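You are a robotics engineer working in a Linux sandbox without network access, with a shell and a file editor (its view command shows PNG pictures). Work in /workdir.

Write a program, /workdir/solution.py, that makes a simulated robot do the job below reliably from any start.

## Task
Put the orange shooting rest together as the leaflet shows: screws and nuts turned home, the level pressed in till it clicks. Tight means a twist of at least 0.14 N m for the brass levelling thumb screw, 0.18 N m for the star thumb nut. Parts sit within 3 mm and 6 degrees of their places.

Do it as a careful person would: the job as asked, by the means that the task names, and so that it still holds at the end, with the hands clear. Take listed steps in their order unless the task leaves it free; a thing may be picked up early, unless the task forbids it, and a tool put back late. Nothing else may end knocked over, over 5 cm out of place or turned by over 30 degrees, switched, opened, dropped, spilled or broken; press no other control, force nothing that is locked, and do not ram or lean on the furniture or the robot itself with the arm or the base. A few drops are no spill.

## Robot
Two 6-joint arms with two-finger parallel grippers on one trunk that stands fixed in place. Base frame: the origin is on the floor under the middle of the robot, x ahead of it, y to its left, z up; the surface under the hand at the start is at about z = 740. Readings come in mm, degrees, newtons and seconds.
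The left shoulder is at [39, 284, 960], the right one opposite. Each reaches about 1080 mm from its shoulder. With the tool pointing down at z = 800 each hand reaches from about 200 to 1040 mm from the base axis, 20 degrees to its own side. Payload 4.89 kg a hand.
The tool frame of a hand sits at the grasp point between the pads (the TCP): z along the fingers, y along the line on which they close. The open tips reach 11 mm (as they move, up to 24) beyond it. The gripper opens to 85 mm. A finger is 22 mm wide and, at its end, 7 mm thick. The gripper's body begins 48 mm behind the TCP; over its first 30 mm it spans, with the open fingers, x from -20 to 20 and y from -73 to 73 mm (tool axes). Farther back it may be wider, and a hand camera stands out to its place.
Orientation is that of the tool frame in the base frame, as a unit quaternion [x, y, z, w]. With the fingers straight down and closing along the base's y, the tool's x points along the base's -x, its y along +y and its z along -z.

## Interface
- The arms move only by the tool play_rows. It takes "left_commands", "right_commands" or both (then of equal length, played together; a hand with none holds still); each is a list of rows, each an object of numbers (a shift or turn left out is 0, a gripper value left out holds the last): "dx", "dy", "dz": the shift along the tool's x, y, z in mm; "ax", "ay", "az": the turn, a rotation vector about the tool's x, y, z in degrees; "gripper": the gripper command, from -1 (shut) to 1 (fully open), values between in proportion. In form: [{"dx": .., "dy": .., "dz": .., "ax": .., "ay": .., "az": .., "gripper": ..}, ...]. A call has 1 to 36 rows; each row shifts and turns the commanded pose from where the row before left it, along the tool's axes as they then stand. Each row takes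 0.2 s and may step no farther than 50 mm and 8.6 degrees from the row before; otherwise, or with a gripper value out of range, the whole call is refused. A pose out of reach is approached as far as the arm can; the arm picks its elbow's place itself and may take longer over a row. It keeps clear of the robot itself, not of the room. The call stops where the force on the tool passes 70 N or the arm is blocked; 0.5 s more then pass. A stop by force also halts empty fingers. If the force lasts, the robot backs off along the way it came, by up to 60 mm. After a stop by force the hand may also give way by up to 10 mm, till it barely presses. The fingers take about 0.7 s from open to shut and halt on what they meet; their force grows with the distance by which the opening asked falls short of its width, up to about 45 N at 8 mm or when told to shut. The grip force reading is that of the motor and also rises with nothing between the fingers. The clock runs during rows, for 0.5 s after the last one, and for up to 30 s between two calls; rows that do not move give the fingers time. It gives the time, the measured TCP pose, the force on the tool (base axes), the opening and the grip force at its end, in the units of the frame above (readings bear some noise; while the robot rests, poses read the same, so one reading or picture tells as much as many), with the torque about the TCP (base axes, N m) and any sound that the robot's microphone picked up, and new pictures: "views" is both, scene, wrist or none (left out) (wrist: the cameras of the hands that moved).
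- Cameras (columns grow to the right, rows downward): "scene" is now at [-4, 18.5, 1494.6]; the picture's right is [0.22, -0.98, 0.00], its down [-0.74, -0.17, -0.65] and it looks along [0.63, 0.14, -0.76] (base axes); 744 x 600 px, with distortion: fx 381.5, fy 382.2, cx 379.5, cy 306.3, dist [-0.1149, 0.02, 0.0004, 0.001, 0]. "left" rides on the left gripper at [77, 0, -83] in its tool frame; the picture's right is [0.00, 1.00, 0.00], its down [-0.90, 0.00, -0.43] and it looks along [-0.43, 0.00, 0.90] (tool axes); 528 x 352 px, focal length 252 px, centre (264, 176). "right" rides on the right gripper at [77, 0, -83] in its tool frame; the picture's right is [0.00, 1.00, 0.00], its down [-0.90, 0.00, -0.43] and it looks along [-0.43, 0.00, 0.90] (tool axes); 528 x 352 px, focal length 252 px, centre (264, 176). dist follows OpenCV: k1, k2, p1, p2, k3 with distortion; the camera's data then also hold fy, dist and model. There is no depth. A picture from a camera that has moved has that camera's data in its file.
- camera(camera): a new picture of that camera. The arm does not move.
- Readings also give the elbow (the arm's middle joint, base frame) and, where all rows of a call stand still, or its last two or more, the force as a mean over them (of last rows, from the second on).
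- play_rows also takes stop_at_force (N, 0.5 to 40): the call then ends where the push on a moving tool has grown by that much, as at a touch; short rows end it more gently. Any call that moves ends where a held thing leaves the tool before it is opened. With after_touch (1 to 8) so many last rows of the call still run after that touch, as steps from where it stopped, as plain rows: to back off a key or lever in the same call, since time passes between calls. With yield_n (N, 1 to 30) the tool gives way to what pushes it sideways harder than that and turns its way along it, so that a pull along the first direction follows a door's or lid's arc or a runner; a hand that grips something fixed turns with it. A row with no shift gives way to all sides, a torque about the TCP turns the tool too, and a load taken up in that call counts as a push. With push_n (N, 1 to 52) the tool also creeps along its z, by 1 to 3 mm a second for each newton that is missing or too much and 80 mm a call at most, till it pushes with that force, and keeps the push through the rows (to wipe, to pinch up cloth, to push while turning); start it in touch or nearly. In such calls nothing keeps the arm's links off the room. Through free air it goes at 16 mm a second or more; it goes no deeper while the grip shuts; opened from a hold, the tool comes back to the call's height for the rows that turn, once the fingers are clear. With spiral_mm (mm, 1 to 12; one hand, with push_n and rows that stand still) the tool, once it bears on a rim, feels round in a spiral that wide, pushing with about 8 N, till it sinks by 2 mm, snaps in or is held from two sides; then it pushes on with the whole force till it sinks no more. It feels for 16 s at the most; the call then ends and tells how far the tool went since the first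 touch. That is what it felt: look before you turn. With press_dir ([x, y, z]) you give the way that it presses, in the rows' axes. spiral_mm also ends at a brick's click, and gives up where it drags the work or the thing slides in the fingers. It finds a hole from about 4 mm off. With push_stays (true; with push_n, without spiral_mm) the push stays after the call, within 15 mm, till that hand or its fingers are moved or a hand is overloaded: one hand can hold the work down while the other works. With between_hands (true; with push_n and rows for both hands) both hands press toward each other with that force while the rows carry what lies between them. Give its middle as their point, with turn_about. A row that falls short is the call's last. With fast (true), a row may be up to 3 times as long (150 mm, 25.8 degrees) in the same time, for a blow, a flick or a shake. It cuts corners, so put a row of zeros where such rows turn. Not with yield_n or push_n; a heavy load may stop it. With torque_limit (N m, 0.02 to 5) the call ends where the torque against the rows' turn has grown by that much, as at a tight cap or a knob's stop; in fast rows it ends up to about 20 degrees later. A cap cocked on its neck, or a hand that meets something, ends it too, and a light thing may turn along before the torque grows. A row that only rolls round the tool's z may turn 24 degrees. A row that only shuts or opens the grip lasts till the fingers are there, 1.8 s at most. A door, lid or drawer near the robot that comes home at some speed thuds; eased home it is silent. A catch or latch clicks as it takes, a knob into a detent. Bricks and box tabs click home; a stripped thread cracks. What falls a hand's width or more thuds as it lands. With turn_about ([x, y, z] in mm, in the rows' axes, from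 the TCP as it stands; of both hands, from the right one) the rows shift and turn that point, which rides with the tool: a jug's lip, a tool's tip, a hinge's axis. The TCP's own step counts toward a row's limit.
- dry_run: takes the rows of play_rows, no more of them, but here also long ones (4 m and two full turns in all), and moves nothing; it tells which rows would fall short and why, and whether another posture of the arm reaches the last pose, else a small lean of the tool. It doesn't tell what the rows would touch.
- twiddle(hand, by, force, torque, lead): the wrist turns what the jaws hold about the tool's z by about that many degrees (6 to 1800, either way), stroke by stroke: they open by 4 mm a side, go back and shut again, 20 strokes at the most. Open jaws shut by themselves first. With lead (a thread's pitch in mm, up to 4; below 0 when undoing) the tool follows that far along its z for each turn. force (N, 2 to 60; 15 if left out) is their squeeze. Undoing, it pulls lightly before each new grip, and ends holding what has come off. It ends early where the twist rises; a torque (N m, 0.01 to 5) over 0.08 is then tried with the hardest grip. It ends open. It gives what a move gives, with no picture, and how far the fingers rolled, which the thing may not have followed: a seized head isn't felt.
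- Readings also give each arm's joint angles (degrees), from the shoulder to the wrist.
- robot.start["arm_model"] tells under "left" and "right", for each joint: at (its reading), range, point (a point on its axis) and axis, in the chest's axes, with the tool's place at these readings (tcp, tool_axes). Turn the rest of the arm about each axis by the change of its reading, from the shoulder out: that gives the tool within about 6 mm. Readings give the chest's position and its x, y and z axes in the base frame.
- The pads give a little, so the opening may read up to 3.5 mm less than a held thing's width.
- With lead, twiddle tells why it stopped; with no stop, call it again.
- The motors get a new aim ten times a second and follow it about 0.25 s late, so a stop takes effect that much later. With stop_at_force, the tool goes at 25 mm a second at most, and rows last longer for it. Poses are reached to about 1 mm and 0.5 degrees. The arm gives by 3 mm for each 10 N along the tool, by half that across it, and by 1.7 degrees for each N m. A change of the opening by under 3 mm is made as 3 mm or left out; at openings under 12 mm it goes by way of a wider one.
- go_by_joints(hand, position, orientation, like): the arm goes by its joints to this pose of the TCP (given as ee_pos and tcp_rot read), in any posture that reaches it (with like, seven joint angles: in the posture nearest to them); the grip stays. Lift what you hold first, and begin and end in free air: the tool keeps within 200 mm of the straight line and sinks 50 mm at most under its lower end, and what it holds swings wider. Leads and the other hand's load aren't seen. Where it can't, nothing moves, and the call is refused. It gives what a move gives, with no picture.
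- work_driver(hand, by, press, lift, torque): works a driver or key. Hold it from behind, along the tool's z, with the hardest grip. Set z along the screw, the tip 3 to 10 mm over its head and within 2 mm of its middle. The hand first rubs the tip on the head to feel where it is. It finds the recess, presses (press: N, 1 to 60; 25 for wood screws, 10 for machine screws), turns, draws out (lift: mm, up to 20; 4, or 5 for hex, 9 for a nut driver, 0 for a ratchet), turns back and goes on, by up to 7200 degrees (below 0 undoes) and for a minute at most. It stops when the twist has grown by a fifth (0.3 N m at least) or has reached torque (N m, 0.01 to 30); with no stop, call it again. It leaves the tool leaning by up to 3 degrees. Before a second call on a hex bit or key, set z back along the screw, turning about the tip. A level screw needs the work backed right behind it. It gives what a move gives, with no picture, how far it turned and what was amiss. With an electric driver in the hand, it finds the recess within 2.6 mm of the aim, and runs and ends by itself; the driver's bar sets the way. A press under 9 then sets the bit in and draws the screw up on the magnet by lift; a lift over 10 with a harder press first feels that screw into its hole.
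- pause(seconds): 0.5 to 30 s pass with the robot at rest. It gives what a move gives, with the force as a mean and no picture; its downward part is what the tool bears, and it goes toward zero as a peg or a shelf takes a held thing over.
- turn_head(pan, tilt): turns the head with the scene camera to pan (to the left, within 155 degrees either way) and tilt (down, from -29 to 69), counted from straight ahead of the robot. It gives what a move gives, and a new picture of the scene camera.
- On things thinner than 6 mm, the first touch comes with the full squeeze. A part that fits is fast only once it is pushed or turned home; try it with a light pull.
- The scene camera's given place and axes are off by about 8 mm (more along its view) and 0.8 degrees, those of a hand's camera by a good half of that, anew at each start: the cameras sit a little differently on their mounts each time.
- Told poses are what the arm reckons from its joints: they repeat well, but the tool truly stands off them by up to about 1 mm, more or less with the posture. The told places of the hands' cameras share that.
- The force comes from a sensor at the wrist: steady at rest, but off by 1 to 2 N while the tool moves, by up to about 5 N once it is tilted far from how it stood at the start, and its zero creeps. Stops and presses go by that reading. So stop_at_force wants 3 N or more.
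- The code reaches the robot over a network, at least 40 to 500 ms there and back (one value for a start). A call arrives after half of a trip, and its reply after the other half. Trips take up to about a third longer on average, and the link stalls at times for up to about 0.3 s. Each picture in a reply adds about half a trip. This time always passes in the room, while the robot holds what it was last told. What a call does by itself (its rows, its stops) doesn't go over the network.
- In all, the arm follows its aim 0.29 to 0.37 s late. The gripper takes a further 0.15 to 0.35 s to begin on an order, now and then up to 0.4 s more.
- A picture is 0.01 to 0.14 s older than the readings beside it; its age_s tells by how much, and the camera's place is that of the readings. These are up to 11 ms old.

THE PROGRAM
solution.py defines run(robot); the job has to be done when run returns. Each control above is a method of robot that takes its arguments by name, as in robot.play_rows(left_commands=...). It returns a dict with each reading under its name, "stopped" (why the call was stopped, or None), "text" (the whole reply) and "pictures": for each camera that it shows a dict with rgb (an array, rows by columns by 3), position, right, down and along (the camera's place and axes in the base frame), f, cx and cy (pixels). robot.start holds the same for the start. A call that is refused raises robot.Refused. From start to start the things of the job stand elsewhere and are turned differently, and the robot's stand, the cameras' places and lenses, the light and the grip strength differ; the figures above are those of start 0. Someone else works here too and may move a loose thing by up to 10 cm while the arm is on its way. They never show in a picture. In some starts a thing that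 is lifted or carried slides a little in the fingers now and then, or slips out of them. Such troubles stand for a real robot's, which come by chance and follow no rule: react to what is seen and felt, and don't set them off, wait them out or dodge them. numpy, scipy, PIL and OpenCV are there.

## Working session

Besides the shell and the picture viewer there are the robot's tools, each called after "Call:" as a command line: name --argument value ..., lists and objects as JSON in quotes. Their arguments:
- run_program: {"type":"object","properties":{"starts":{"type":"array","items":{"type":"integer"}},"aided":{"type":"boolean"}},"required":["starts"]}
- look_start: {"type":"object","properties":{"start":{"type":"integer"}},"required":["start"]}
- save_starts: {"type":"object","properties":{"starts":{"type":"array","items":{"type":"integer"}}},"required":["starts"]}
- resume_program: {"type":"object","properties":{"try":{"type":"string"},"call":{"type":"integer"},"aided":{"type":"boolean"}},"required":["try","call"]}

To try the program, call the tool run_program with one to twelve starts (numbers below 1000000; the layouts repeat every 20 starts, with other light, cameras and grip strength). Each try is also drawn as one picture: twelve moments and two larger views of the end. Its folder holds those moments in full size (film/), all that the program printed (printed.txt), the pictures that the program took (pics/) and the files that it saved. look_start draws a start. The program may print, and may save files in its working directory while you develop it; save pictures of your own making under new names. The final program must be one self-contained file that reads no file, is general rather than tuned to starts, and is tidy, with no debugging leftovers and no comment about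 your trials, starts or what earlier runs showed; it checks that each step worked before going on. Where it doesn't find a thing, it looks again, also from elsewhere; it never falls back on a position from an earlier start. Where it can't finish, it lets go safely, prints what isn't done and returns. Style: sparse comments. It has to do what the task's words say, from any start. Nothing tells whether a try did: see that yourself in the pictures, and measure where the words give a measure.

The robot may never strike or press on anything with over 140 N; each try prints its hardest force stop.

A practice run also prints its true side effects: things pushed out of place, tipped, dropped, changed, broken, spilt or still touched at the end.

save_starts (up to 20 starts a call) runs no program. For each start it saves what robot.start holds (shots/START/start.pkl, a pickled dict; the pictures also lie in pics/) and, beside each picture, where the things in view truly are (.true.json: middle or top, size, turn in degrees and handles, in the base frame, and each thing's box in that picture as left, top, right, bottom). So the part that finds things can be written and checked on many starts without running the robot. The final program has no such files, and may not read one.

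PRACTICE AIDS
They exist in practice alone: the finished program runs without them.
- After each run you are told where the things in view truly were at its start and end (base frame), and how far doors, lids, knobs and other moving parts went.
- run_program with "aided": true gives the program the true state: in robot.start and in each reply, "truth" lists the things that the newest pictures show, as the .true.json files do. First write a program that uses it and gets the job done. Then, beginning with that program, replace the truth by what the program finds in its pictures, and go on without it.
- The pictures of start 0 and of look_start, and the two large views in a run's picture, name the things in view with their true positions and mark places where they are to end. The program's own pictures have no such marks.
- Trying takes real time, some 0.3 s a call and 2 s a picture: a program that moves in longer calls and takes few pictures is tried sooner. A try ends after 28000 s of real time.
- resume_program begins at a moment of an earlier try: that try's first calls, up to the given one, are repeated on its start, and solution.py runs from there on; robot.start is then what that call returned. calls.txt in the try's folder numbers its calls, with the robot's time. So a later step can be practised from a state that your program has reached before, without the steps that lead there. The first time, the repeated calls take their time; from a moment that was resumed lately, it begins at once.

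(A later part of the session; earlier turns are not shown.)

```bash
cd /workdir && cat src/c_vision.py
```

```text
# ---------------------------------------------------------------- pictures

# Mean and spread of log red/green, log blue/green and log brightness, counted from the board's grey.
GREY = ((0, 0, 0.02), (0.02, 0.02, 0.14))
TONES = {
    'board': [GREY, ((0, 0, -0.35), (0.025, 0.03, 0.22))],
    'wood': [((0.24, -0.35, -0.15), (0.03, 0.05, 0.2)), ((0.25, -0.36, -0.55), (0.04, 0.06, 0.3))],
    'orange': [((0.77, -0.54, -0.88), (0.1, 0.17, 0.35))],
    'brass': [((0.3, -1.0, -0.5), (0.1, 0.25, 0.4)), ((0.15, -0.65, 0.3), (0.1, 0.25, 0.3))],
    'steel': [((0, 0.02, -0.3), (0.025, 0.03, 0.4)), ((0.1, -0.12, -0.7), (0.08, 0.13, 0.35)), GREY],
    'black': [((0, 0.02, -1.2), (0.03, 0.04, 0.3)), ((0.2, -0.3, -1.6), (0.13, 0.25, 0.45))],
    'leather': [((0.4, -0.4, -0.89), (0.05, 0.09, 0.28))],
    'white': [((0.02, -0.04, 0.1), (0.02, 0.03, 0.22)), GREY],
    'green': [((-0.18, -1.2, 0.2), (0.05, 0.4, 0.22))],
    'red': [((1.03, -0.07, -1.07), (0.15, 0.07, 0.22))],
    'hole': [((0.08, -0.06, -1.1), (0.1, 0.12, 0.6))],
    None: [((0.15, -0.2, -0.3), (0.2, 0.3, 0.6))],
}
AREA = 0.12
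# What gives a part away from afar: its tones, their height over the table, and the weight of stray edges.
SIGNS = {'ring': (['brass'], [3], 0), 'wheel': (['black', 'steel'], [8], 1), 'pin': (['red'], [9], 0),
         'washer': (['white'], [3], 0.5), 'cradle': (['black'], [20, 38], 0), 'bag': (['leather'], [35], 0),
         'column': (['black'], [22, 54], 0.3), 'screw': (['brass'], [15, 45], 0), 'nut': (['black'], [12, 27], 0),
         'level': (['green', 'black'], [14], 0), 'jaw': (['steel'], [8], 1.5)}


def pose_of(picture):
    u, _, vt = np.linalg.svd(np.c_[picture['right'], picture['down'], picture['along']])
    T = shift(*picture['position'])
    T[:3, :3] = u @ vt
    return T


def sample(image, uv):
    uv = uv.astype(np.float32)
    return cv2.remap(image, uv[..., 0], uv[..., 1], cv2.INTER_LINEAR, borderMode=cv2.BORDER_REPLICATE)


class View:
    """A picture from a hand camera, and what the known things lead one to expect in it."""

    def __init__(self, picture, arm):
        self.arm, self.tool, self.gap, self.told = arm, arm.pose, arm.gap, pose_of(picture)
        self.focal, self.middle = picture['f'], np.array([picture['cx'], picture['cy']])
        self.image = cv2.GaussianBlur(np.sqrt(picture['rgb'].astype(np.float32) / 255 + 0.01), (0, 0), 0.7)
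        self.size = np.array(self.image.shape[1::-1])
        self.likelihoods = {}
        self.place()

    def place(self):
        self.pose = shift(*self.arm.bias) @ self.told @ self.arm.mount
        self.eye, self.back = self.pose[:3, 3], inv(self.pose)

    def afresh(self):
        """Forgets what was worked out with an earlier calibration."""
        self.__dict__.pop('colour', None)
        self.likelihoods = {}
        return self

    def project(self, points):
        local = apply(self.back, points)
        depth = np.maximum(local[..., 2], 1)
        return local[..., :2] / depth[..., None] * self.focal + self.middle, depth

    def render(self, solids):
        """The depth and the number of the nearest solid at each pixel."""
        u, v = ((np.arange(0.5, n, 2, dtype=np.float32) - c) / self.focal for n, c in zip(self.size, self.middle))
        depth, index = np.full((len(v), len(u)), 3000, np.float32), np.full((len(v), len(u)), -1, np.int16)
        for i, s in enumerate(solids):
            uv, z = self.project(s.corners)
            least, most = (uv.min(0), uv.max(0) + 2) if z.min() > 1 else ((0, 0), self.size)
            (u0, v0), (u1, v1) = np.clip([least, most], 0, self.size).astype(int) // 2
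            if z.max() > 1 and u0 < u1 and v0 < v1:
                n = (s.normals @ self.pose[:3, :3]).astype(np.float32)[..., None, None]
                rate = n[:, 0] * u[u0:u1] + (n[:, 1] * v[v0:v1, None] + n[:, 2] + 1e-7)
                room = (s.offsets - s.normals @ self.eye).astype(np.float32)
                if room.min() < 0:
                    near = rate / np.where(abs(room) < 1e-3, 1e-3, room)[:, None, None]
                    enter = near[room < 0].min(0)
                    hit = (enter > near[room >= 0].max(0)) & (enter * depth[v0:v1, u0:u1] > 1)
                    depth[v0:v1, u0:u1][hit], index[v0:v1, u0:u1][hit] = 1 / enter[hit], i
        return [a.repeat(2, 0).repeat(2, 1) for a in (depth, index)]

    def expect(self, solids, margin=3):
        """Takes the solids as the background against which a thing is looked for."""
        self.place()
        fingers, body = hand_model(round(self.gap))
        hand = cv2.erode(self.render(moved(fingers + body[:-3], self.tool))[0], np.ones((2 * margin + 1,) * 2))
        depth, index = self.render(solids)
        self.depth = np.minimum(depth, hand)
        self.depth[:3], self.depth[-3:], self.depth[:, :3], self.depth[:, -3:] = 0, 0, 0, 0
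        self.behind = np.array([s.tone for s in solids] + ['black', None], object)
        self.index = np.where(hand < depth, len(solids), index).astype(np.int16)
        self.maps = {}
        return self

    def colour(self):
        """Log red/green, log blue/green and log brightness, counted from the board's grey."""
        logs = 2 * np.log(self.image) - self.arm.grey
        return np.dstack([logs[..., 0] - logs[..., 1], logs[..., 2] - logs[..., 1], logs[..., 1]]).astype(np.float32)

    def grain(self):
        """The strength of edges, times the cosine and sine of twice their direction."""
        dx, dy = (cv2.Sobel(self.image, -1, k, 1 - k, scale=0.125) for k in (1, 0))
        xx, xy, yy = (np.sum(a * b, -1) for a, b in ((dx, dx), (dx, dy), (dy, dy)))
        return np.dstack([xx - yy, 2 * xy]) / (xx + yy + 0.02 ** 2)[..., None]

    def likelihood(self, tone):
        if tone not in self.likelihoods:
            total = 0.03
            for mean, spread in np.float32(TONES[tone]):
                d = cv2.transform(cv2.transform(self.colour, np.c_[np.eye(3), -mean] / spread[:, None]) ** 2, np.ones((1, 3)))
                total = total + cv2.pow(1 + d / 6, -4.5) / np.float32(14 * spread.prod() * len(TONES[tone]))
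            self.likelihoods[tone] = total
        return self.likelihoods[tone]

    def evidence(self, tone):
        """For each pixel, from -1 to 1: how much more it looks like this tone than like the background."""
        if not self.maps:
            self.maps[None] = np.max([self.likelihood(t) * cv2.dilate(np.uint8(self.behind == t)[self.index], np.ones((4, 4)))
                                      for t in set(self.behind)], 0)
        if tone not in self.maps:
            evidence = np.tanh(np.log(self.likelihood(tone) / self.maps[None]) / 3)
            self.maps[tone] = np.minimum(evidence, np.float32(np.where(self.behind == None, 0.25, 1))[self.index])
        return self.maps[tone]

    def sees(self, points):
        uv, depth = self.project(points)
        u, v = np.moveaxis(np.clip(uv + 0.5, 0, self.size - 1).astype(int), -1, 0)
        return depth < self.depth[v, u] + 4

    def outline(self, shape, pose):
        """The edge samples in sight: point, pixel, normal, length in pixels and whether on the silhouette."""
        eye = apply(inv(pose), self.eye)
        rows = shape.edges_from(eye)
        points = apply(pose, rows[:, :3])
        uv = self.project(points)[0]
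        along = (self.project(apply(pose, rows[:, :3] + 0.1 * rows[:, 3:6]))[0] - uv) * 10
        ray = eye - rows[:, :3]
        rim = np.sum(ray * rows[:, 6:9], 1) * np.sum(ray * rows[:, 9:12], 1) < 0
        return points, uv, unit(along)[:, ::-1] * (-1, 1), norm(along) * rows[:, 12], rim

    def match(self, uv, normal, reach):
        """The offset and strength of the best edge within reach along each normal."""
        steps = np.arange(-reach - 1, reach + 1.01, 0.5)
        line = uv[:, None] + normal[:, None] * steps[:, None]
        side = normal[:, None, ::-1] * (-1, 1)
        left, right = sample(self.image, line - side), sample(self.image, line + side)
        profile = (left + right + sample(self.image, line)) / 3
        slope = norm(profile[:, 2:] - profile[:, :-2])
        a, b, c = slope[:, :-2], slope[:, 1:-1], slope[:, 2:]
        strength = b ** 2 / (b ** 2 + 0.022 ** 2 + 0.5 * norm(left - right)[:, 2:-2] ** 2) * ((b > a) & (b >= c))
        best = np.argmax(strength * b ** 0.25 * np.exp(-1.45 * (steps[2:-2] / reach) ** 2), 1)
        a, b, c, strength = (k[np.arange(len(uv)), best] for k in (a, b, c, strength))
        return steps[2:-2][best] + 0.25 * (a - c) / np.minimum(a - 2 * b + c, -1e-6) * (strength > 0), strength

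    def residuals(self, shape, pose, reach):
        """For each edge sample: its point, the pixels it moves per mm, its offset and its weight."""
        points, uv, normal, length, _ = self.outline(shape, pose)
        seen = self.sees(points)
        if not seen.any():
            return np.zeros((0, 3)), np.zeros((0, 3)), np.zeros(0), np.zeros(0)
        points, uv, normal, length = points[seen], uv[seen], normal[seen], length[seen]
        offset, strength = self.match(uv, normal, reach)
        depth = (points - self.eye) @ self.pose[:3, 2]
        rate = np.c_[normal * self.focal, -np.sum(normal * (uv - self.middle), 1)] / depth[:, None]
        return points, rate @ self.pose[:3, :3].T, offset, strength * np.minimum(length / 4, 1)

    def surface(self, shape, pose):
        """The surface samples that face the camera: point, pixel, area in pixels and tone."""
        rows, tones = shape.skin
        eye = apply(inv(pose), self.eye)
        facing = np.sum(unit(eye - rows[:, :3]) * rows[:, 3:6], 1)
        keep = np.nonzero((facing > 0.15) & (tones != None))[0]
        keep = keep[~shape.hides(rows[keep, :3], eye)]
        points = apply(pose, rows[keep, :3])
        uv, depth = self.project(points)
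        return points, uv, rows[keep, 6] * facing[keep] * (self.focal / depth) ** 2, tones[keep]

    def support(self, shape, pose):
        """The evidence for the shape at this pose, and the most that there could be in sight."""
        points, uv, normal, length, rim = self.outline(shape, pose)
        length = length * self.sees(points)
        if length.sum() < 5:
            return 0.0, 0.0
        offset, strength = self.match(uv, normal, 2)
        doubt = np.where(rim, 0.35, 0.2)
        found, most = length @ (strength * np.exp(-offset ** 2 / 2) - doubt), length @ (1 - doubt)
        points, uv, area, tones = self.surface(shape, pose)
        area = area * self.sees(points) * AREA * norm(apply(pose, shape.centre) - self.eye) / self.focal
        for tone in set(tones):
            evidence = sample(self.evidence(tone), uv[None, tones == tone])[0]
            found, most = found + area[tones == tone] @ evidence, most + area[tones == tone] @ abs(evidence)
        mask = np.zeros(self.depth.shape, np.uint8)
        for solid in shape.solids:
            cv2.fillConvexPoly(mask, cv2.convexHull(np.int32(self.project(apply(pose, solid.corners))[0] + 0.5)), 1)
        around = cv2.dilate(mask, np.ones((11, 11))) > cv2.dilate(mask, np.ones((5, 5)))
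        spill = np.max([self.evidence(t)[around] for t in set(tones)] + [np.zeros(around.sum())], 0) ** 2
        return found - 0.3 * spill.sum(), most


def twist_rows(points, rate, frame):
    """How each edge sample moves when its body is shifted along, and turned about, the frame's axes."""
    return np.c_[rate @ frame[:3, :3], np.radians(np.cross(points - frame[:3, 3], rate)) @ frame[:3, :3]]


def stepped(frame, x):
    return frame @ shift(*x[:3]) @ turn(x[3:6])


def solve(rows, offset, weight, reach, spread, drift):
    """A robust least-squares step, with a prior that pulls back what has drifted."""
    step, prior = np.zeros(len(spread)), 0.5 / np.asarray(spread, float) ** 2
    for _ in range(6):
        w = weight / (1 + ((offset - rows @ step) / (0.3 * reach)) ** 2)
        step = np.linalg.solve(rows.T @ (rows * w[:, None]) + np.diag(prior), rows.T @ (w * offset) - prior * drift)
    return step


def refine(shape, pose, views, spread=(5, 5, 5, 8, 8, 8), frame=None, reaches=(5, 4, 3, 2, 2)):
    """Fits the shape's edges to the pictures; `spread` is how freely it may shift and turn in the frame."""
    frame = shift(*apply(pose, shape.centre)) if frame is None else frame
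    local, x = inv(frame) @ pose, np.zeros(6)
    for reach in reaches:
        points, rate, offset, weight = map(np.concatenate, zip(*[v.residuals(shape, pose, reach) for v in views]))
        x += solve(twist_rows(points, rate, placed(frame, apply(frame, x[:3]))), offset, weight, reach, spread, x)
        pose = stepped(frame, x) @ local
    return pose


def calibrate(arms, views, bench):
    """Fits the cameras' mounts, the arms' offsets and the bench's pose to pictures from many sides."""
    spread = [20, 20, 5, 0.01, 0.01, 3] + [3, 3, 5, 0.5, 0.5, 0.5, 0.3, 0.3, 0.3] * 2
    x = np.zeros(len(spread))
    for reach in (14, 12, 10, 7, 5, 4, 3, 2, 2, 2):
        blocks = []
        for view, shape in itertools.product(views, (TRIPOD, HOLDERS)):
            view.place()
            points, rate, offset, weight = view.residuals(shape, stepped(bench, x), reach)
            own = np.c_[-twist_rows(points, rate, view.pose), -rate]
            rows = np.hstack([twist_rows(points, rate, stepped(bench, x))] + [own * (arm is view.arm) for arm in arms])
            blocks.append((rows, offset, weight * 60 / (60 + weight.sum())))
        x += solve(*map(np.concatenate, zip(*blocks)), reach, spread, x)
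        for arm, own in zip(arms, x[6:].reshape(2, 9)):
            arm.mount, arm.bias = stepped(np.eye(4), own), own[6:].copy()
    return stepped(bench, x)


def support(shape, pose, views):
    found, most = np.sum([v.support(shape, pose) for v in views], 0)
    return found, found / max(most, 60)


def sweep(shape, poses, offsets, views, cell):
    """The rough evidence for the shape at each pose, shifted by each offset."""
    centre = apply(poses[0], shape.centre)
    scores = np.zeros((len(poses), len(offsets)), np.float32)
    for view in views:
        middle, depth = view.project(centre)
        pixels = cell * view.focal / depth
        moves = np.rint((view.project(centre + offsets)[0] - middle) / pixels).astype(int)
        reach = abs(moves).max()
        if depth < 60 or reach > 80:
            continue
        half = int(1.6 * shape.radius / cell) + reach + 3
        grid = middle + pixels * np.moveaxis(np.mgrid[-half:half + 1, -half:half + 1], 0, -1)[..., ::-1]
        free = (view.depth > depth - 0.6 * shape.radius).astype(np.float32)
        tones = list(set(shape.skin[1]) - {None})
        layers = [view.grain[..., 0], view.grain[..., 1], 1] + [view.evidence(t) for t in tones]
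        layers = [sample(cv2.GaussianBlur(free * a, (0, 0), 0.6 * pixels), grid) for a in layers]
        windows = sliding_window_view(np.array(layers), (2 * reach + 1,) * 2, (1, 2))
        for i, pose in enumerate(poses):
            _, edge_uv, n, length, rim = view.outline(shape, pose)
            _, uv, area, tone = view.surface(shape, pose)
            length = length * np.where(rim, 1, 0.6) * max(1, pixels / 2)
            weights = np.r_[length * (n[:, 0] ** 2 - n[:, 1] ** 2), length * 2 * n[:, 0] * n[:, 1], -0.1 * length,
                            area * AREA * depth / view.focal]
            layer = np.r_[np.repeat([0, 1, 2], len(n)), [3 + tones.index(t) for t in tone]].astype(int)
            at = np.rint((np.vstack([edge_uv] * 3 + [uv]) - middle) / pixels).astype(int) + half - reach
            u, v = np.clip(at, 0, windows.shape[1] - 1).T
            plane = np.tensordot(weights.astype(np.float32), windows[layer, v, u], 1)
            scores[i] += plane[moves[:, 1] + reach, moves[:, 0] + reach]
    return scores


def best_fit(shape, poses, views, **options):
    """Refines each pose; gives the best one, its evidence and its quality."""
    fitted = [refine(shape, pose, views, **options) for pose in poses]
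    return max(((pose, *support(shape, pose, views)) for pose in fitted), key=lambda fit: fit[1])


def leaders(poses, offsets, scores, count):
    return [shift(*offsets[scores[i].argmax()]) @ poses[i] for i in np.argsort(-scores.max(1))[:count]]


@functools.cache
def attitudes(kind, wobbling):
    """The ways in which a part may lie, spaced closely enough for a sweep."""
    step = 15 if kind.shape.radius < 60 else 10
    tilts = [np.eye(4)]
    for tilt in range(14, kind.wobble + 7, 14) if wobbling else ():
        tilts += [turn((np.cos(a), np.sin(a), 0), tilt) for a in np.radians(range(0, 360, 60 if tilt < 20 else 45))]
    found = np.zeros((0, 4, 4))
    for rest in kind.rests:
        for tilt, yaw in itertools.product(tilts if rest is kind.rests[0] else tilts[:1], range(-60, 300, step)):
            T = turn(Z, yaw) @ tilt @ rest
            if np.einsum('aij,bij->ab', found, T @ kind.symmetry).max(initial=0) < 2 + 2 * np.cos(np.radians(0.6 * step)):
                found = np.concatenate([found, [T]])
    return found


def recognise(kind, views, centre, span, world, thorough=True):
    """Looks for a part that lies in any way near a point."""
    shape = kind.rough
    cell = max(2.0, shape.radius / 16, min(norm(v.eye - centre) for v in views) / 140)
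    poses = np.array([shift(*centre) @ T @ shift(*-shape.centre) for T in attitudes(kind, thorough)])
    steps = np.arange(-round(span / cell), round(span / cell) + 1) * cell
    low = world.bench[2, 3] + TABLE - centre[2]
    heights = np.arange(max(low + 1, -45), max(low + shape.radius + 32, 14), cell)
    offsets = np.array(list(itertools.product(steps, steps, heights)))
    scores = sweep(shape, poses, offsets, views, cell)
    corners = carried(poses, shape.corners[::1 + len(shape.corners) // 60])
    floor = np.array([(corners[..., 2] - world.floor(corners + (x, y, 0))).min(1) for x in steps for y in steps])
    hover = (floor.T[:, :, None] + heights).reshape(len(poses), -1)
    scores -= abs(scores).max() * (np.clip(-hover / cell - 1.5, 0, 3) * 0.1 + np.clip(hover / cell - 1.5, 0, 3) * 0.03)
    pose = best_fit(kind.shape, leaders(poses, offsets, scores, 6), views)[0]
    middle = shift(*apply(pose, shape.centre))
    nudges = [np.eye(4)] + [turn(axis, a) for axis in (X, Y, Z) for a in (-7, 7) if thorough]
    poses = np.array([middle @ T @ inv(middle) @ pose for T in nudges])
    offsets = np.array(list(itertools.product((-cell, 0, cell), repeat=3)))
    return best_fit(kind.shape, [pose] + leaders(poses, offsets, sweep(shape, poses, offsets, views, cell), 3), views)


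def candidates(kind, views, world, count, near=None):
    """The likeliest places on the table for a part of this kind."""
    step, (tones, heights, edges) = 4, SIGNS[kind.name]
    grid = apply(world.bench, np.moveaxis(np.mgrid[-420:200:step, -490:560:step, :len(heights)], 0, -1))
    grid[..., 2] = world.floor(grid) + heights
    total, weight = 0, 0.2
    for view in views:
        plain = np.uint8([t in ('board', 'wood') for t in view.behind])[view.index]
        plain = cv2.erode(plain * (cv2.morphologyEx(view.index, cv2.MORPH_GRADIENT, np.ones((3, 3))) == 0), np.ones((3, 3)))
        novel = np.max([view.evidence(t) for t in tones], 0).clip(0) + edges * plain * norm(view.grain) ** 2
        uv, depth = view.project(grid)
        seen = view.sees(grid) * (300 / np.maximum(depth, 200)) ** 2
        total = total + seen * np.sqrt(0.05 + sample(novel, uv.reshape(len(uv), -1, 2)).reshape(seen.shape))
        weight = weight + seen
    heat = ndimage.gaussian_filter((total / weight) ** 2, np.array([1, 1, 0]) * min(kind.shape.radius / 3.5, 20) / step)
    peaks = (heat == ndimage.maximum_filter(heat, 5)) & (True if near is None else norm((grid - near)[..., :2]) < 170)
    return grid[peaks][np.argsort(-heat[peaks])[:count]]


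def showing(views, point, count):
    """The views that show a point best, from different sides."""
    around = point + 12 * np.array([Z, X + Z, Z - X, Y + Z, Z - Y])
    worth = {v: v.sees(around).mean() ** 2 / norm(v.eye - point) for v in views}
    chosen = []
    for _ in range(count):
        apart = {v: min([angle(v.eye - point, c.eye - point) for c in chosen] + [30]) for v in views}
        best = max(views, key=lambda v: worth[v] * apart[v])
        if worth[best] * apart[best] > 0.005:
            chosen.append(best)
    return chosen


def spot_tripod(picture):
    """The rough pose of the bench in a scene picture, and how well its orange tripod matches."""
    step, top = 4, 752
    grid = np.mgrid[300:1200:step, -600:600:step, top + 25:top + 26].transpose(1, 2, 3, 0)[:, :, 0]
    local = apply(inv(pose_of(picture)), grid)
    lens = np.array([[picture['f'], 0, picture['cx']], [0, picture.get('fy', picture['f']), picture['cy']], [0, 0, 1]])
    uv = cv2.projectPoints(local.reshape(-1, 3), np.zeros(3), np.zeros(3), lens, np.array(picture.get('dist', [0.0] * 5)))[0]
    logs = np.log(cv2.GaussianBlur(picture['rgb'].astype(np.float32), (0, 0), 0.8) + 8)
    red = logs[..., 0] - logs[..., 1]
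    orange = sample(np.clip((red - np.median(red) - 0.3) / 0.2, 0, 1), uv.reshape(*grid.shape[:2], 2))
    plan, found = np.mgrid[-160:161:step, -160:161:step, 18:19].reshape(3, -1).T, []
    for yaw in range(-60, 60, 3):
        pattern = np.float32(TRIPOD.distance(apply(turn(Z, -yaw), plan)) < 2).reshape(81, 81)
        match = cv2.filter2D(orange, -1, (pattern * 1.3 - 0.3) / pattern.sum())
        found.append((placed(turn(Z, yaw), (*grid.reshape(-1, 3)[match.argmax(), :2], top)), match.max()))
    return max(found, key=lambda f: f[1])
```

```bash
cd /workdir && cat src/d_arm.py src/e_plan.py
```

```text
# ---------------------------------------------------------------- the arms

class Trouble(Exception):
    """A step didn't work out and has to be tried again."""


class Arm:
    """One arm with its gripper and camera."""

    UPPER, FORE, OFFSET, WRIST, TOOL = 425.0, 392.0, 134.0, 100.0, 242.0
    LOW, HIGH = np.array([-100, -60, 16, -10, 22, -171]), np.array([100, 100, 146, 215, 158, 171])

    def __init__(self, robot, name, world):
        self.robot, self.name, self.world = robot, name, world
        self.side = 1 if name == 'left' else -1
        self.base = np.add(robot.start['chest position'], robot.start['arm_model'][name]['point'][0])
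        self.mount, self.bias, self.grey = np.eye(4), np.zeros(3), np.zeros(3)
        self.held, self.hold, self.grip, self.sounds = None, None, None, []
        self.note(robot.start)
        self.aim = self.pose
        self.home = self.forward(np.array([[-55, -8, 108, 100, 90, -30]]))[0][0]
        self.body = [rod(215, 700, 1450, None, *self.base[:2] * (1, -1)), rod(130, 0, 1600, None),
                     rod(150, self.home[2, 3] - 30, 1500, None, *self.home[:2, 3] * (1, -1))]
        self.failures = []

    def note(self, reply):
        self.reply = reply
        self.pose = shift(*self.bias + reply[self.name + '_ee_pos'])
        self.pose[:3, :3] = Rotation.from_quat(reply[self.name + '_tcp_rot']).as_matrix()
        self.gap = reply[self.name + '_finger_gap']
        self.force = np.array(reply[self.name + '_wrist_force'])
        self.sounds += re.findall('heard: (.*)', reply['text'])
        self.joints = np.delete(reply[self.name + '_joint angles'], 2)
        return reply

    def forward(self, joints):
        """Tool poses, and points along the links, for rows of joint angles."""
        q = np.radians(joints).T[..., None]
        heading, pitch, lean = -self.side * q[0], q[1] + q[2] - q[3], self.side * (q[4] - np.pi / 2)
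        u, v = np.cos(heading) * X + np.sin(heading) * Y, np.cos(heading) * Y - np.sin(heading) * X
        elbow = self.base + self.UPPER * (np.sin(q[1]) * u + np.cos(q[1]) * Z)
        end = elbow + self.FORE * (np.sin(q[1] + q[2]) * u + np.cos(q[1] + q[2]) * Z)
        bend = end - self.side * self.OFFSET * v
        out = np.cos(pitch) * u - np.sin(pitch) * Z
        wrist = bend + self.WRIST * out
        z = np.sin(lean) * v - np.cos(lean) * np.cross(out, v)
        x = -np.cos(q[5]) * out + self.side * np.sin(q[5]) * np.cross(z, out)
        poses = np.tile(np.eye(4), (len(joints), 1, 1))
        poses[:, :3] = np.stack([x, np.cross(z, x), z, wrist + self.TOOL * z], -1)
        links = [elbow + k * (end - elbow) for k in (0, 0.25, 0.5, 0.75, 1)] + [(end + bend) / 2, bend, wrist]
        return poses, np.stack(links, 1)

    def inverse(self, poses):
        """Joint angles in the elbow-up posture, and by how many degrees they keep within their ranges."""
        x, z = poses[:, :3, 0], poses[:, :3, 2]
        wrist = poses[:, :3, 3] - self.TOOL * z - self.base
        heading = np.arctan2(wrist[:, 1], wrist[:, 0]) + self.side * np.arcsin(
            self.OFFSET / np.maximum(norm(wrist[:, :2]), self.OFFSET))
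        u = np.cos(heading)[:, None] * X + np.sin(heading)[:, None] * Y
        v = np.cross(Z, u)
        out = unit(np.cross(z, v))
        bend = wrist - self.WRIST * out
        r, h = np.sum(bend * u, 1), bend[:, 2]
        elbow = np.arccos(np.clip((r * r + h * h - self.UPPER ** 2 - self.FORE ** 2) / (2 * self.UPPER * self.FORE), -1, 1))
        shoulder = np.arctan2(r, h) - np.arctan2(self.FORE * np.sin(elbow), self.UPPER + self.FORE * np.cos(elbow))
        pitch = np.arctan2(-out[:, 2], np.sum(out * u, 1))
        lean = np.arcsin(np.clip(np.sum(z * v, 1), -1, 1))
        roll = np.arctan2(self.side * np.sum(x * np.cross(z, out), 1), -np.sum(x * out, 1))
        joints = np.degrees(np.stack([-self.side * heading, shoulder, elbow, shoulder + elbow - pitch,
                                      np.pi / 2 + self.side * lean, roll], 1))
        return joints, np.minimum(joints - self.LOW, self.HIGH - joints).min(1)

    def room(self, poses, gap, solids, within=12.0, load=None):
        """The least clearance of hand, links and load at each pose."""
        (points, needs), solids = hand_points(round(gap)), solids + self.body
        if load is not None:
            points, needs = np.vstack([points, load]), np.r_[needs, np.zeros(len(load))]
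        room = (clearance(carried(poses, points), solids, within + 4) - needs).min(1)
        links = self.forward(self.inverse(poses)[0])[1]
        return np.minimum(np.minimum(room, clearance(links, solids, within + 68).min(1) - 68), within)

    def route(self, goal):
        """Poses that lead to the goal clear of all that is known, or None."""
        solids, load = self.world.solids([self.held]), None
        if self.held:
            load = apply(self.hold, self.held.kind.points)
        ends = np.array([self.pose, goal])
        allowed = np.minimum(self.room(ends, self.gap, solids, 15, load) - 1, 14)
        if allowed[1] < -1.5:
            return None
        top = max(self.pose[2, 3], goal[2, 3])
        for rise, back in ((None, 0), (0, 0), (40, 0), (90, 0), (150, 0), (40, 70), (90, 70), (150, 70), (150, 150), (220, 150)):
            stops = list(ends)
            if rise is not None:
                stops[1:1] = [shift(*unit((self.base - T[:3, 3]) * (1, 1, 0)) * back) @ shift(z=top + rise - T[2, 3]) @ T
                              for T in ends]
            path = self.through(np.array(stops))
            if path is not None:
                away = norm(path[:, None, :3, 3] - ends[:, :3, 3])
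                if (self.room(path, self.gap, solids, 15, load) >= np.minimum((allowed + 0.15 * away).min(1), 14)).all():
                    return path
        return None

    def through(self, stops):
        """Closely spaced poses along straight lines in joint space."""
        joints, margin = self.inverse(stops)
        if (margin[1:] < 0).any():
            return None
        errors = np.array([inv(a) @ b for a, b in zip(self.forward(joints)[0], stops)])
        path = []
        for i in range(len(stops) - 1):
            line = self.forward(np.linspace(joints[i], joints[i + 1], 12))[0]
            length = norm(np.diff(line[:, :3, 3], axis=0)).max() * 11
            turned = max(norm(rotvec(inv(a) @ b)) for a, b in zip(line, line[1:])) * 11
            count = int(np.ceil(max(length / 20, turned / 4)))
            if count:
                path += list(self.forward(np.linspace(joints[i], joints[i + 1], count + 1)[1:])[0][:-1]) + [stops[i + 1]]
        return np.array(path or [stops[-1]])

    def rows(self, poses):
        rows = []
        for a, b in zip([self.aim] + list(poses), poses):
            step = inv(a) @ b
            rows.append(dict(zip(('dx', 'dy', 'dz', 'ax', 'ay', 'az'), map(float, (*step[:3, 3], *rotvec(step))))))
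        return rows

    def play(self, rows, **options):
        """Plays rows and keeps track of the commanded pose that the next ones count from."""
        self.note(self.robot.play_rows(**{self.name + '_commands': rows}, **options))
        for row in rows:
            step = [row.get(k, 0) for k in ('dx', 'dy', 'dz', 'ax', 'ay', 'az')]
            self.aim = self.aim @ shift(*step[:3]) @ turn(step[3:])
        lag = inv(self.aim) @ self.pose
        trust = 1 if self.reply['stopped'] or 'push_n' in options or norm(lag[:3, 3]) > 15 else 0.3
        self.aim = self.aim @ shift(*lag[:3, 3] * trust) @ turn(rotvec(lag) * trust)
        return self.reply

    def travel(self, goal):
        """Goes to a pose through free air."""
        for _ in range(4):
            path = self.route(goal)
            if path is None:
                raise Trouble('no clear way for the %s arm' % self.name)
            path = list(path[::-2][::-1])
            while path and not self.play(self.rows(path[:36]))['stopped']:
                path = path[36:]
            if norm(self.pose[:3, 3] - goal[:3, 3]) < 4 and norm(rotvec(inv(self.pose) @ goal)) < 2:
                return
            if self.reply['stopped']:
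                break
        raise Trouble('the %s arm did not arrive: %s' % (self.name, self.reply['stopped']))

    def line(self, goal, step=15.0, **options):
        """Goes straight to a pose nearby; tells whether the move was stopped."""
        way, twist = goal[:3, 3] - self.aim[:3, 3], rotvec(inv(self.aim) @ goal)
        count = int(np.clip(np.ceil(max(norm(way) / step, norm(twist) / 5)), 1, 36))
        poses = [shift(*way * k) @ self.aim @ turn(twist * k) for k in np.arange(1, count + 1) / count]
        return self.play(self.rows(poses), **options)['stopped']

    def settle(self, goal):
        for _ in range(3):
            self.line(goal)
            if norm(self.pose[:3, 3] - goal[:3, 3]) < 0.5:
                break

    def feel(self, way, steps, force=4.0):
        """Goes on along a direction by these steps, until it touches something; tells whether it did."""
        for first in range(0, len(steps), 36):
            poses = [shift(*way * d) @ self.aim for d in np.cumsum(steps[first:first + 36])]
            if self.play(self.rows(poses), stop_at_force=force)['stopped']:
                return True
        return False

    def push(self, force, rows=2, **options):
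        """Bears straight down with this force."""
        return self.play([{}] * rows, push_n=force, press_dir=[float(k) for k in -Z @ self.aim[:3, :3]], **options)

    def twiddle(self, **options):
        self.note(self.robot.twiddle(hand=self.name, **options))
        self.aim = self.pose
        return self.reply

    def look(self):
        return View(self.robot.camera(camera=self.name)['pictures'][self.name], self)

    def open(self, gap):
        self.play([{'gripper': float(np.clip(2 * gap / OPEN - 1, -1, 1))}])

    @property
    def busy(self):
        return norm(self.pose[:3, 3] - self.home[:3, 3]) > 10

    def park(self):
        if self.busy:
            self.travel(self.home)

    def viewpoints(self, target, distance, subject=None):
        """Clear tool poses that point the camera at the target, with their pitch, azimuth and blocked share."""
        grid = np.array(list(itertools.product((10, 25, 40, 52), range(-180, 180, 20))), float)
        poses = np.array([shift(*target) @ turn(Z, azimuth) @ turn(Y, -pitch) @ DOWN @ turn(Z, 90) @ shift(z=-distance)
                          @ turn(X, -5) @ inv(CAMERA) for pitch, azimuth in grid])
        good = self.inverse(poses)[1] > 3
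        if good.any():
            good[good] = np.min([self.room(poses[good], gap, self.world.solids(), 16) for gap in (self.gap, OPEN)], 0) > 15
        others = Shape([s for s in self.world.solids([subject]) if (s.normals @ target > s.offsets).any()])
        marks = target + 10 * np.array([Z, X + Z, Z - X, Y + Z, Z - Y])
        blocked = np.array([others.hides(marks, (T @ CAMERA)[:3, 3]).mean() for T in poses[good]])
        return poses[good], *grid[good].T, blocked

    def view(self, target, distance, pitch, azimuth):
        """Takes a picture of the target from about this side."""
        poses, pitches, azimuths, _ = self.viewpoints(target, distance)
        return self.visit(poses, abs(pitches - pitch) / 10 + abs((azimuths - azimuth + 180) % 360 - 180) / 30)

    def view_anew(self, target, distance, earlier, subject=None):
        """Takes a picture of the target from a side that the earlier views don't cover."""
        for farther in (0, 50, 110):
            poses, pitches, _, blocked = self.viewpoints(target, distance + farther, subject)
            if len(poses) > 3:
                break
        if not len(poses):
            return None
        apart = [angle((poses @ CAMERA)[:, :3, 3] - target, v.eye - target) for v in earlier] or [42 - abs(pitches - 25)]
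        effort = abs(self.inverse(poses)[0] - self.joints).max(1)
        return self.visit(poses, effort / 12 + 60 * blocked - np.minimum(np.min(apart, 0), 42))

    def visit(self, poses, costs):
        for pose in poses[np.argsort(costs)[:4]]:
            try:
                self.travel(pose)
                if self.gap < OPEN - 5:
                    self.open(OPEN)
                return self.look()
            except Trouble:
                continue
        return None


# ---------------------------------------------------------------- planning the grips

BACK = 45.0
BLOCKED = 25.0


class Place:
    """Where a part can be put, counted from the part it goes on, if any.

    It enters the place `depth` above it and is let go up to `drop` above it.
    A part that has to be turned there must be held along its axis.
    """

    def __init__(self, local, parent=None, depth=0.0, drop=0.0, price=0.0, turned=False):
        self.local, self.parent, self.depth, self.drop, self.price, self.turned = local, parent, depth, drop, price, turned

    @property
    def pose(self):
        return self.parent.pose @ self.local if self.parent else self.local


def lift_height(part, pose, world, room):
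    """How far the part has to rise from a pose to have this much room all round."""
    solids, points = world.solids([part]), apply(pose, part.kind.points)
    heights = np.arange(0, 130, 4.0)
    clear = clearance(points + heights[:, None, None] * Z, solids, room + 1).min(1) >= room
    return heights[np.argmax(clear)] if clear.any() else 60.0


def ways_in(tools, rise):
    """The poses that the tool passes on its way in and out."""
    return [tools, tools @ shift(z=-18), tools @ shift(z=-BACK), shift(z=rise / 2) @ tools, shift(z=rise) @ tools]


def hand_room(arm, tools, grip, rise, turned, solids):
    passed = ways_in(tools, rise) + [tools @ turn(Z, a) for a in range(20, 360, 20) if turned]
    return np.min([arm.room(tools, grip.width, solids, 6)] + [arm.room(T, grip.opening, solids, 6) for T in passed], 0)


def grip_costs(arm, part, place, world, grips):
    """For each grip of the part at this place, its cost and the tool pose that goes with it."""
    pose = shift(z=place.drop) @ place.pose
    rise = lift_height(part, pose, world, 8)
    fast = world.solids([p for p in world.parts if p is part or not p.fast])
    loose = [s for p in world.parts if p is not part and not p.fast for s in p.solids]
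    tools = pose @ part.kind.spins[:, None] @ np.array([g.pose for g in grips])
    tilt = angle(tools[..., :3, 2], -Z)
    costs = np.where((tilt < 67) & [g.axial or not place.turned for g in grips],
                     [g.cost for g in grips] + (tilt / 40) ** 2 + 6 * tools[..., 2, 1] ** 2, np.inf)
    costs += max(0, -arm.side * pose[1, 3] - 60) / 60
    for failed in arm.failures:
        alike = np.sum(tools[..., :3, :3] * failed[:3, :3], (2, 3)) > 2.85
        costs += 6 * (alike & (norm(tools[..., :3, 3] - failed[:3, 3]) < 25))
    live = np.isfinite(costs)
    margin = np.min([arm.inverse(poses)[1] for poses in ways_in(tools[live], rise)], 0)
    roll = abs(arm.inverse(tools[live])[0][:, 5])
    costs[live] += np.where(margin > 0, np.maximum(0, 1 - margin / 15) ** 2 * 3 + (roll / 170) ** 2, np.inf)
    best, chosen = np.full(len(grips), np.inf), tools[0].copy()
    widths = np.array([g.width for g in grips])
    while True:
        spin, least = costs.argmin(0), costs.min(0)
        pending = least < best - 0.3
        if not pending.any():
            return best, chosen
        for width in set(widths[pending]):
            g = np.nonzero(pending & (widths == width))[0]
            trial, grip, cost = tools[spin[g], g], grips[g[0]], least[g]
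            cost[arm.room(trial, width, fast, 2) < 0.7] = np.inf
            for solids, needed, price in ((fast, 0.7, np.inf), (loose, 2, BLOCKED)):
                live = np.isfinite(cost)
                if live.any():
                    room = hand_room(arm, trial[live], grip, rise, place.turned, solids)
                    cost[live] += np.where(room < needed, price, np.maximum(0, 4 - room) / 4)
            better = cost < best[g]
            best[g[better]], chosen[g[better]] = cost[better], trial[better]
            costs[spin[g], g] = np.inf


def free_spots(part, world, wishes):
    """Clear places on the table or board, the nearest one to each wish."""
    spots = apply(world.bench, np.mgrid[-380:101:20, -420:421:20, :1].reshape(3, -1).T)
    spots = spots[spots[:, 0] > 420]
    spots[:, 2] = world.floor(spots)
    ring = level(circle(part.kind.shape.radius + 14, sides=8), 0)
    even = np.ptp(world.floor(spots[:, None] + ring), axis=1) < 1
    things = world.solids([part])[3:]
    room = np.min([clearance(spots + (0, 0, z), things, 200) for z in (5, 18, 30, 50)], 0) - part.kind.shape.radius
    works = apply(world.base.pose, [(*foot, 0) for foot in FEET] + [(0, 0, 0)])
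    room = np.minimum(room, norm((spots[:, None] - works)[..., :2]).min(1) - 85 - part.kind.shape.radius)
    cramped = np.where(even, 5 * np.maximum(0, 50 - room) + 100 * np.maximum(0, 12 - room), np.inf)
    return spots[sorted({np.argmin(cramped + norm((spots - wish)[:, :2])) for wish in wishes})]


def resting(kind, attitude, spot):
    pose = shift(*spot) @ placed(attitude, 0) @ shift(*-kind.shape.centre)
    return shift(z=spot[2] - apply(pose, kind.shape.corners)[:, 2].min()) @ pose


def stopovers(part, world, toward):
    """Places where the part can be set down for a new grip, or to be out of the way."""
    kind, places = part.kind, []
    others = [s for p in world.parts if p is not part and not p.fast for s in p.solids]
    for *point, depth in STANDS.get(part.name, []):
        place = Place(shift(*point), world.holders, depth)
        if clearance(apply(shift(z=6) @ place.pose, kind.points), others, 5).min() > 2:
            places.append(place)
    middle = np.array([min(world.bench[0, 3] - 230, 520), 0, 0])
    for spot in free_spots(part, world, [part.centre, middle, (middle + toward) / 2]):
        for k in LAYS.get(part.name, []):
            yaws = range(0, 360 if k else max(360 // len(kind.symmetry), 45), 45)
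            places += [Place(resting(kind, turn(Z, yaw) @ kind.rests[k], spot), price=2 + 2 * bool(k)) for yaw in yaws]
    return places


class Reach:
    """How well each arm, with each grip, can get at a part in a place."""

    def __init__(self, arms, part, place, world, grips=None):
        self.arms, self.part, self.place, self.grips = arms, part, place, grips or part.kind.grips
        self.costs, self.tools = map(np.array, zip(*[grip_costs(arm, part, place, world, self.grips) for arm in arms]))

    def hop(self, other):
        return (self.costs + other.costs).min() + other.place.price + 5


class Move:
    """Taking a part in one place and putting it in another, with one grip."""

    def __init__(self, start, end, total=0.0):
        if not np.isfinite(start.hop(end) + total):
            raise Trouble('there is no way to grip the %s' % start.part.name)
        a, g = np.unravel_index(np.argmin(start.costs + end.costs), end.costs.shape)
        self.arm, self.part, self.grip, self.place, self.total = start.arms[a], start.part, start.grips[g], end.place, total
        self.take, self.leave = start.tools[a, g], end.tools[a, g]


def plan(arms, part, goals, world):
    """The next move toward one of the goals."""
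    start, ends = Reach(arms, part, Place(part.pose), world), [Reach(arms, part, goal, world) for goal in goals]
    ways, stops = [(start.hop(end), end) for end in ends], []
    if min(way[0] for way in ways) > 14 and np.isfinite(start.costs).any() and len(goals) == 1:
        for place in stopovers(part, world, goals[0].pose[:3, 3]):
            if place.price and min(way[0] for way in ways) < 22:
                break
            stops.append(Reach(arms, part, place, world))
            ways.append((start.hop(stops[-1]) + stops[-1].hop(ends[0]), stops[-1]))
        ways += [(start.hop(a) + a.hop(b) + b.hop(ends[0]), a) for a, b in itertools.permutations(stops, 2)]
    total, end = min(ways, key=lambda way: way[0])
    return Move(start, end, total)
```

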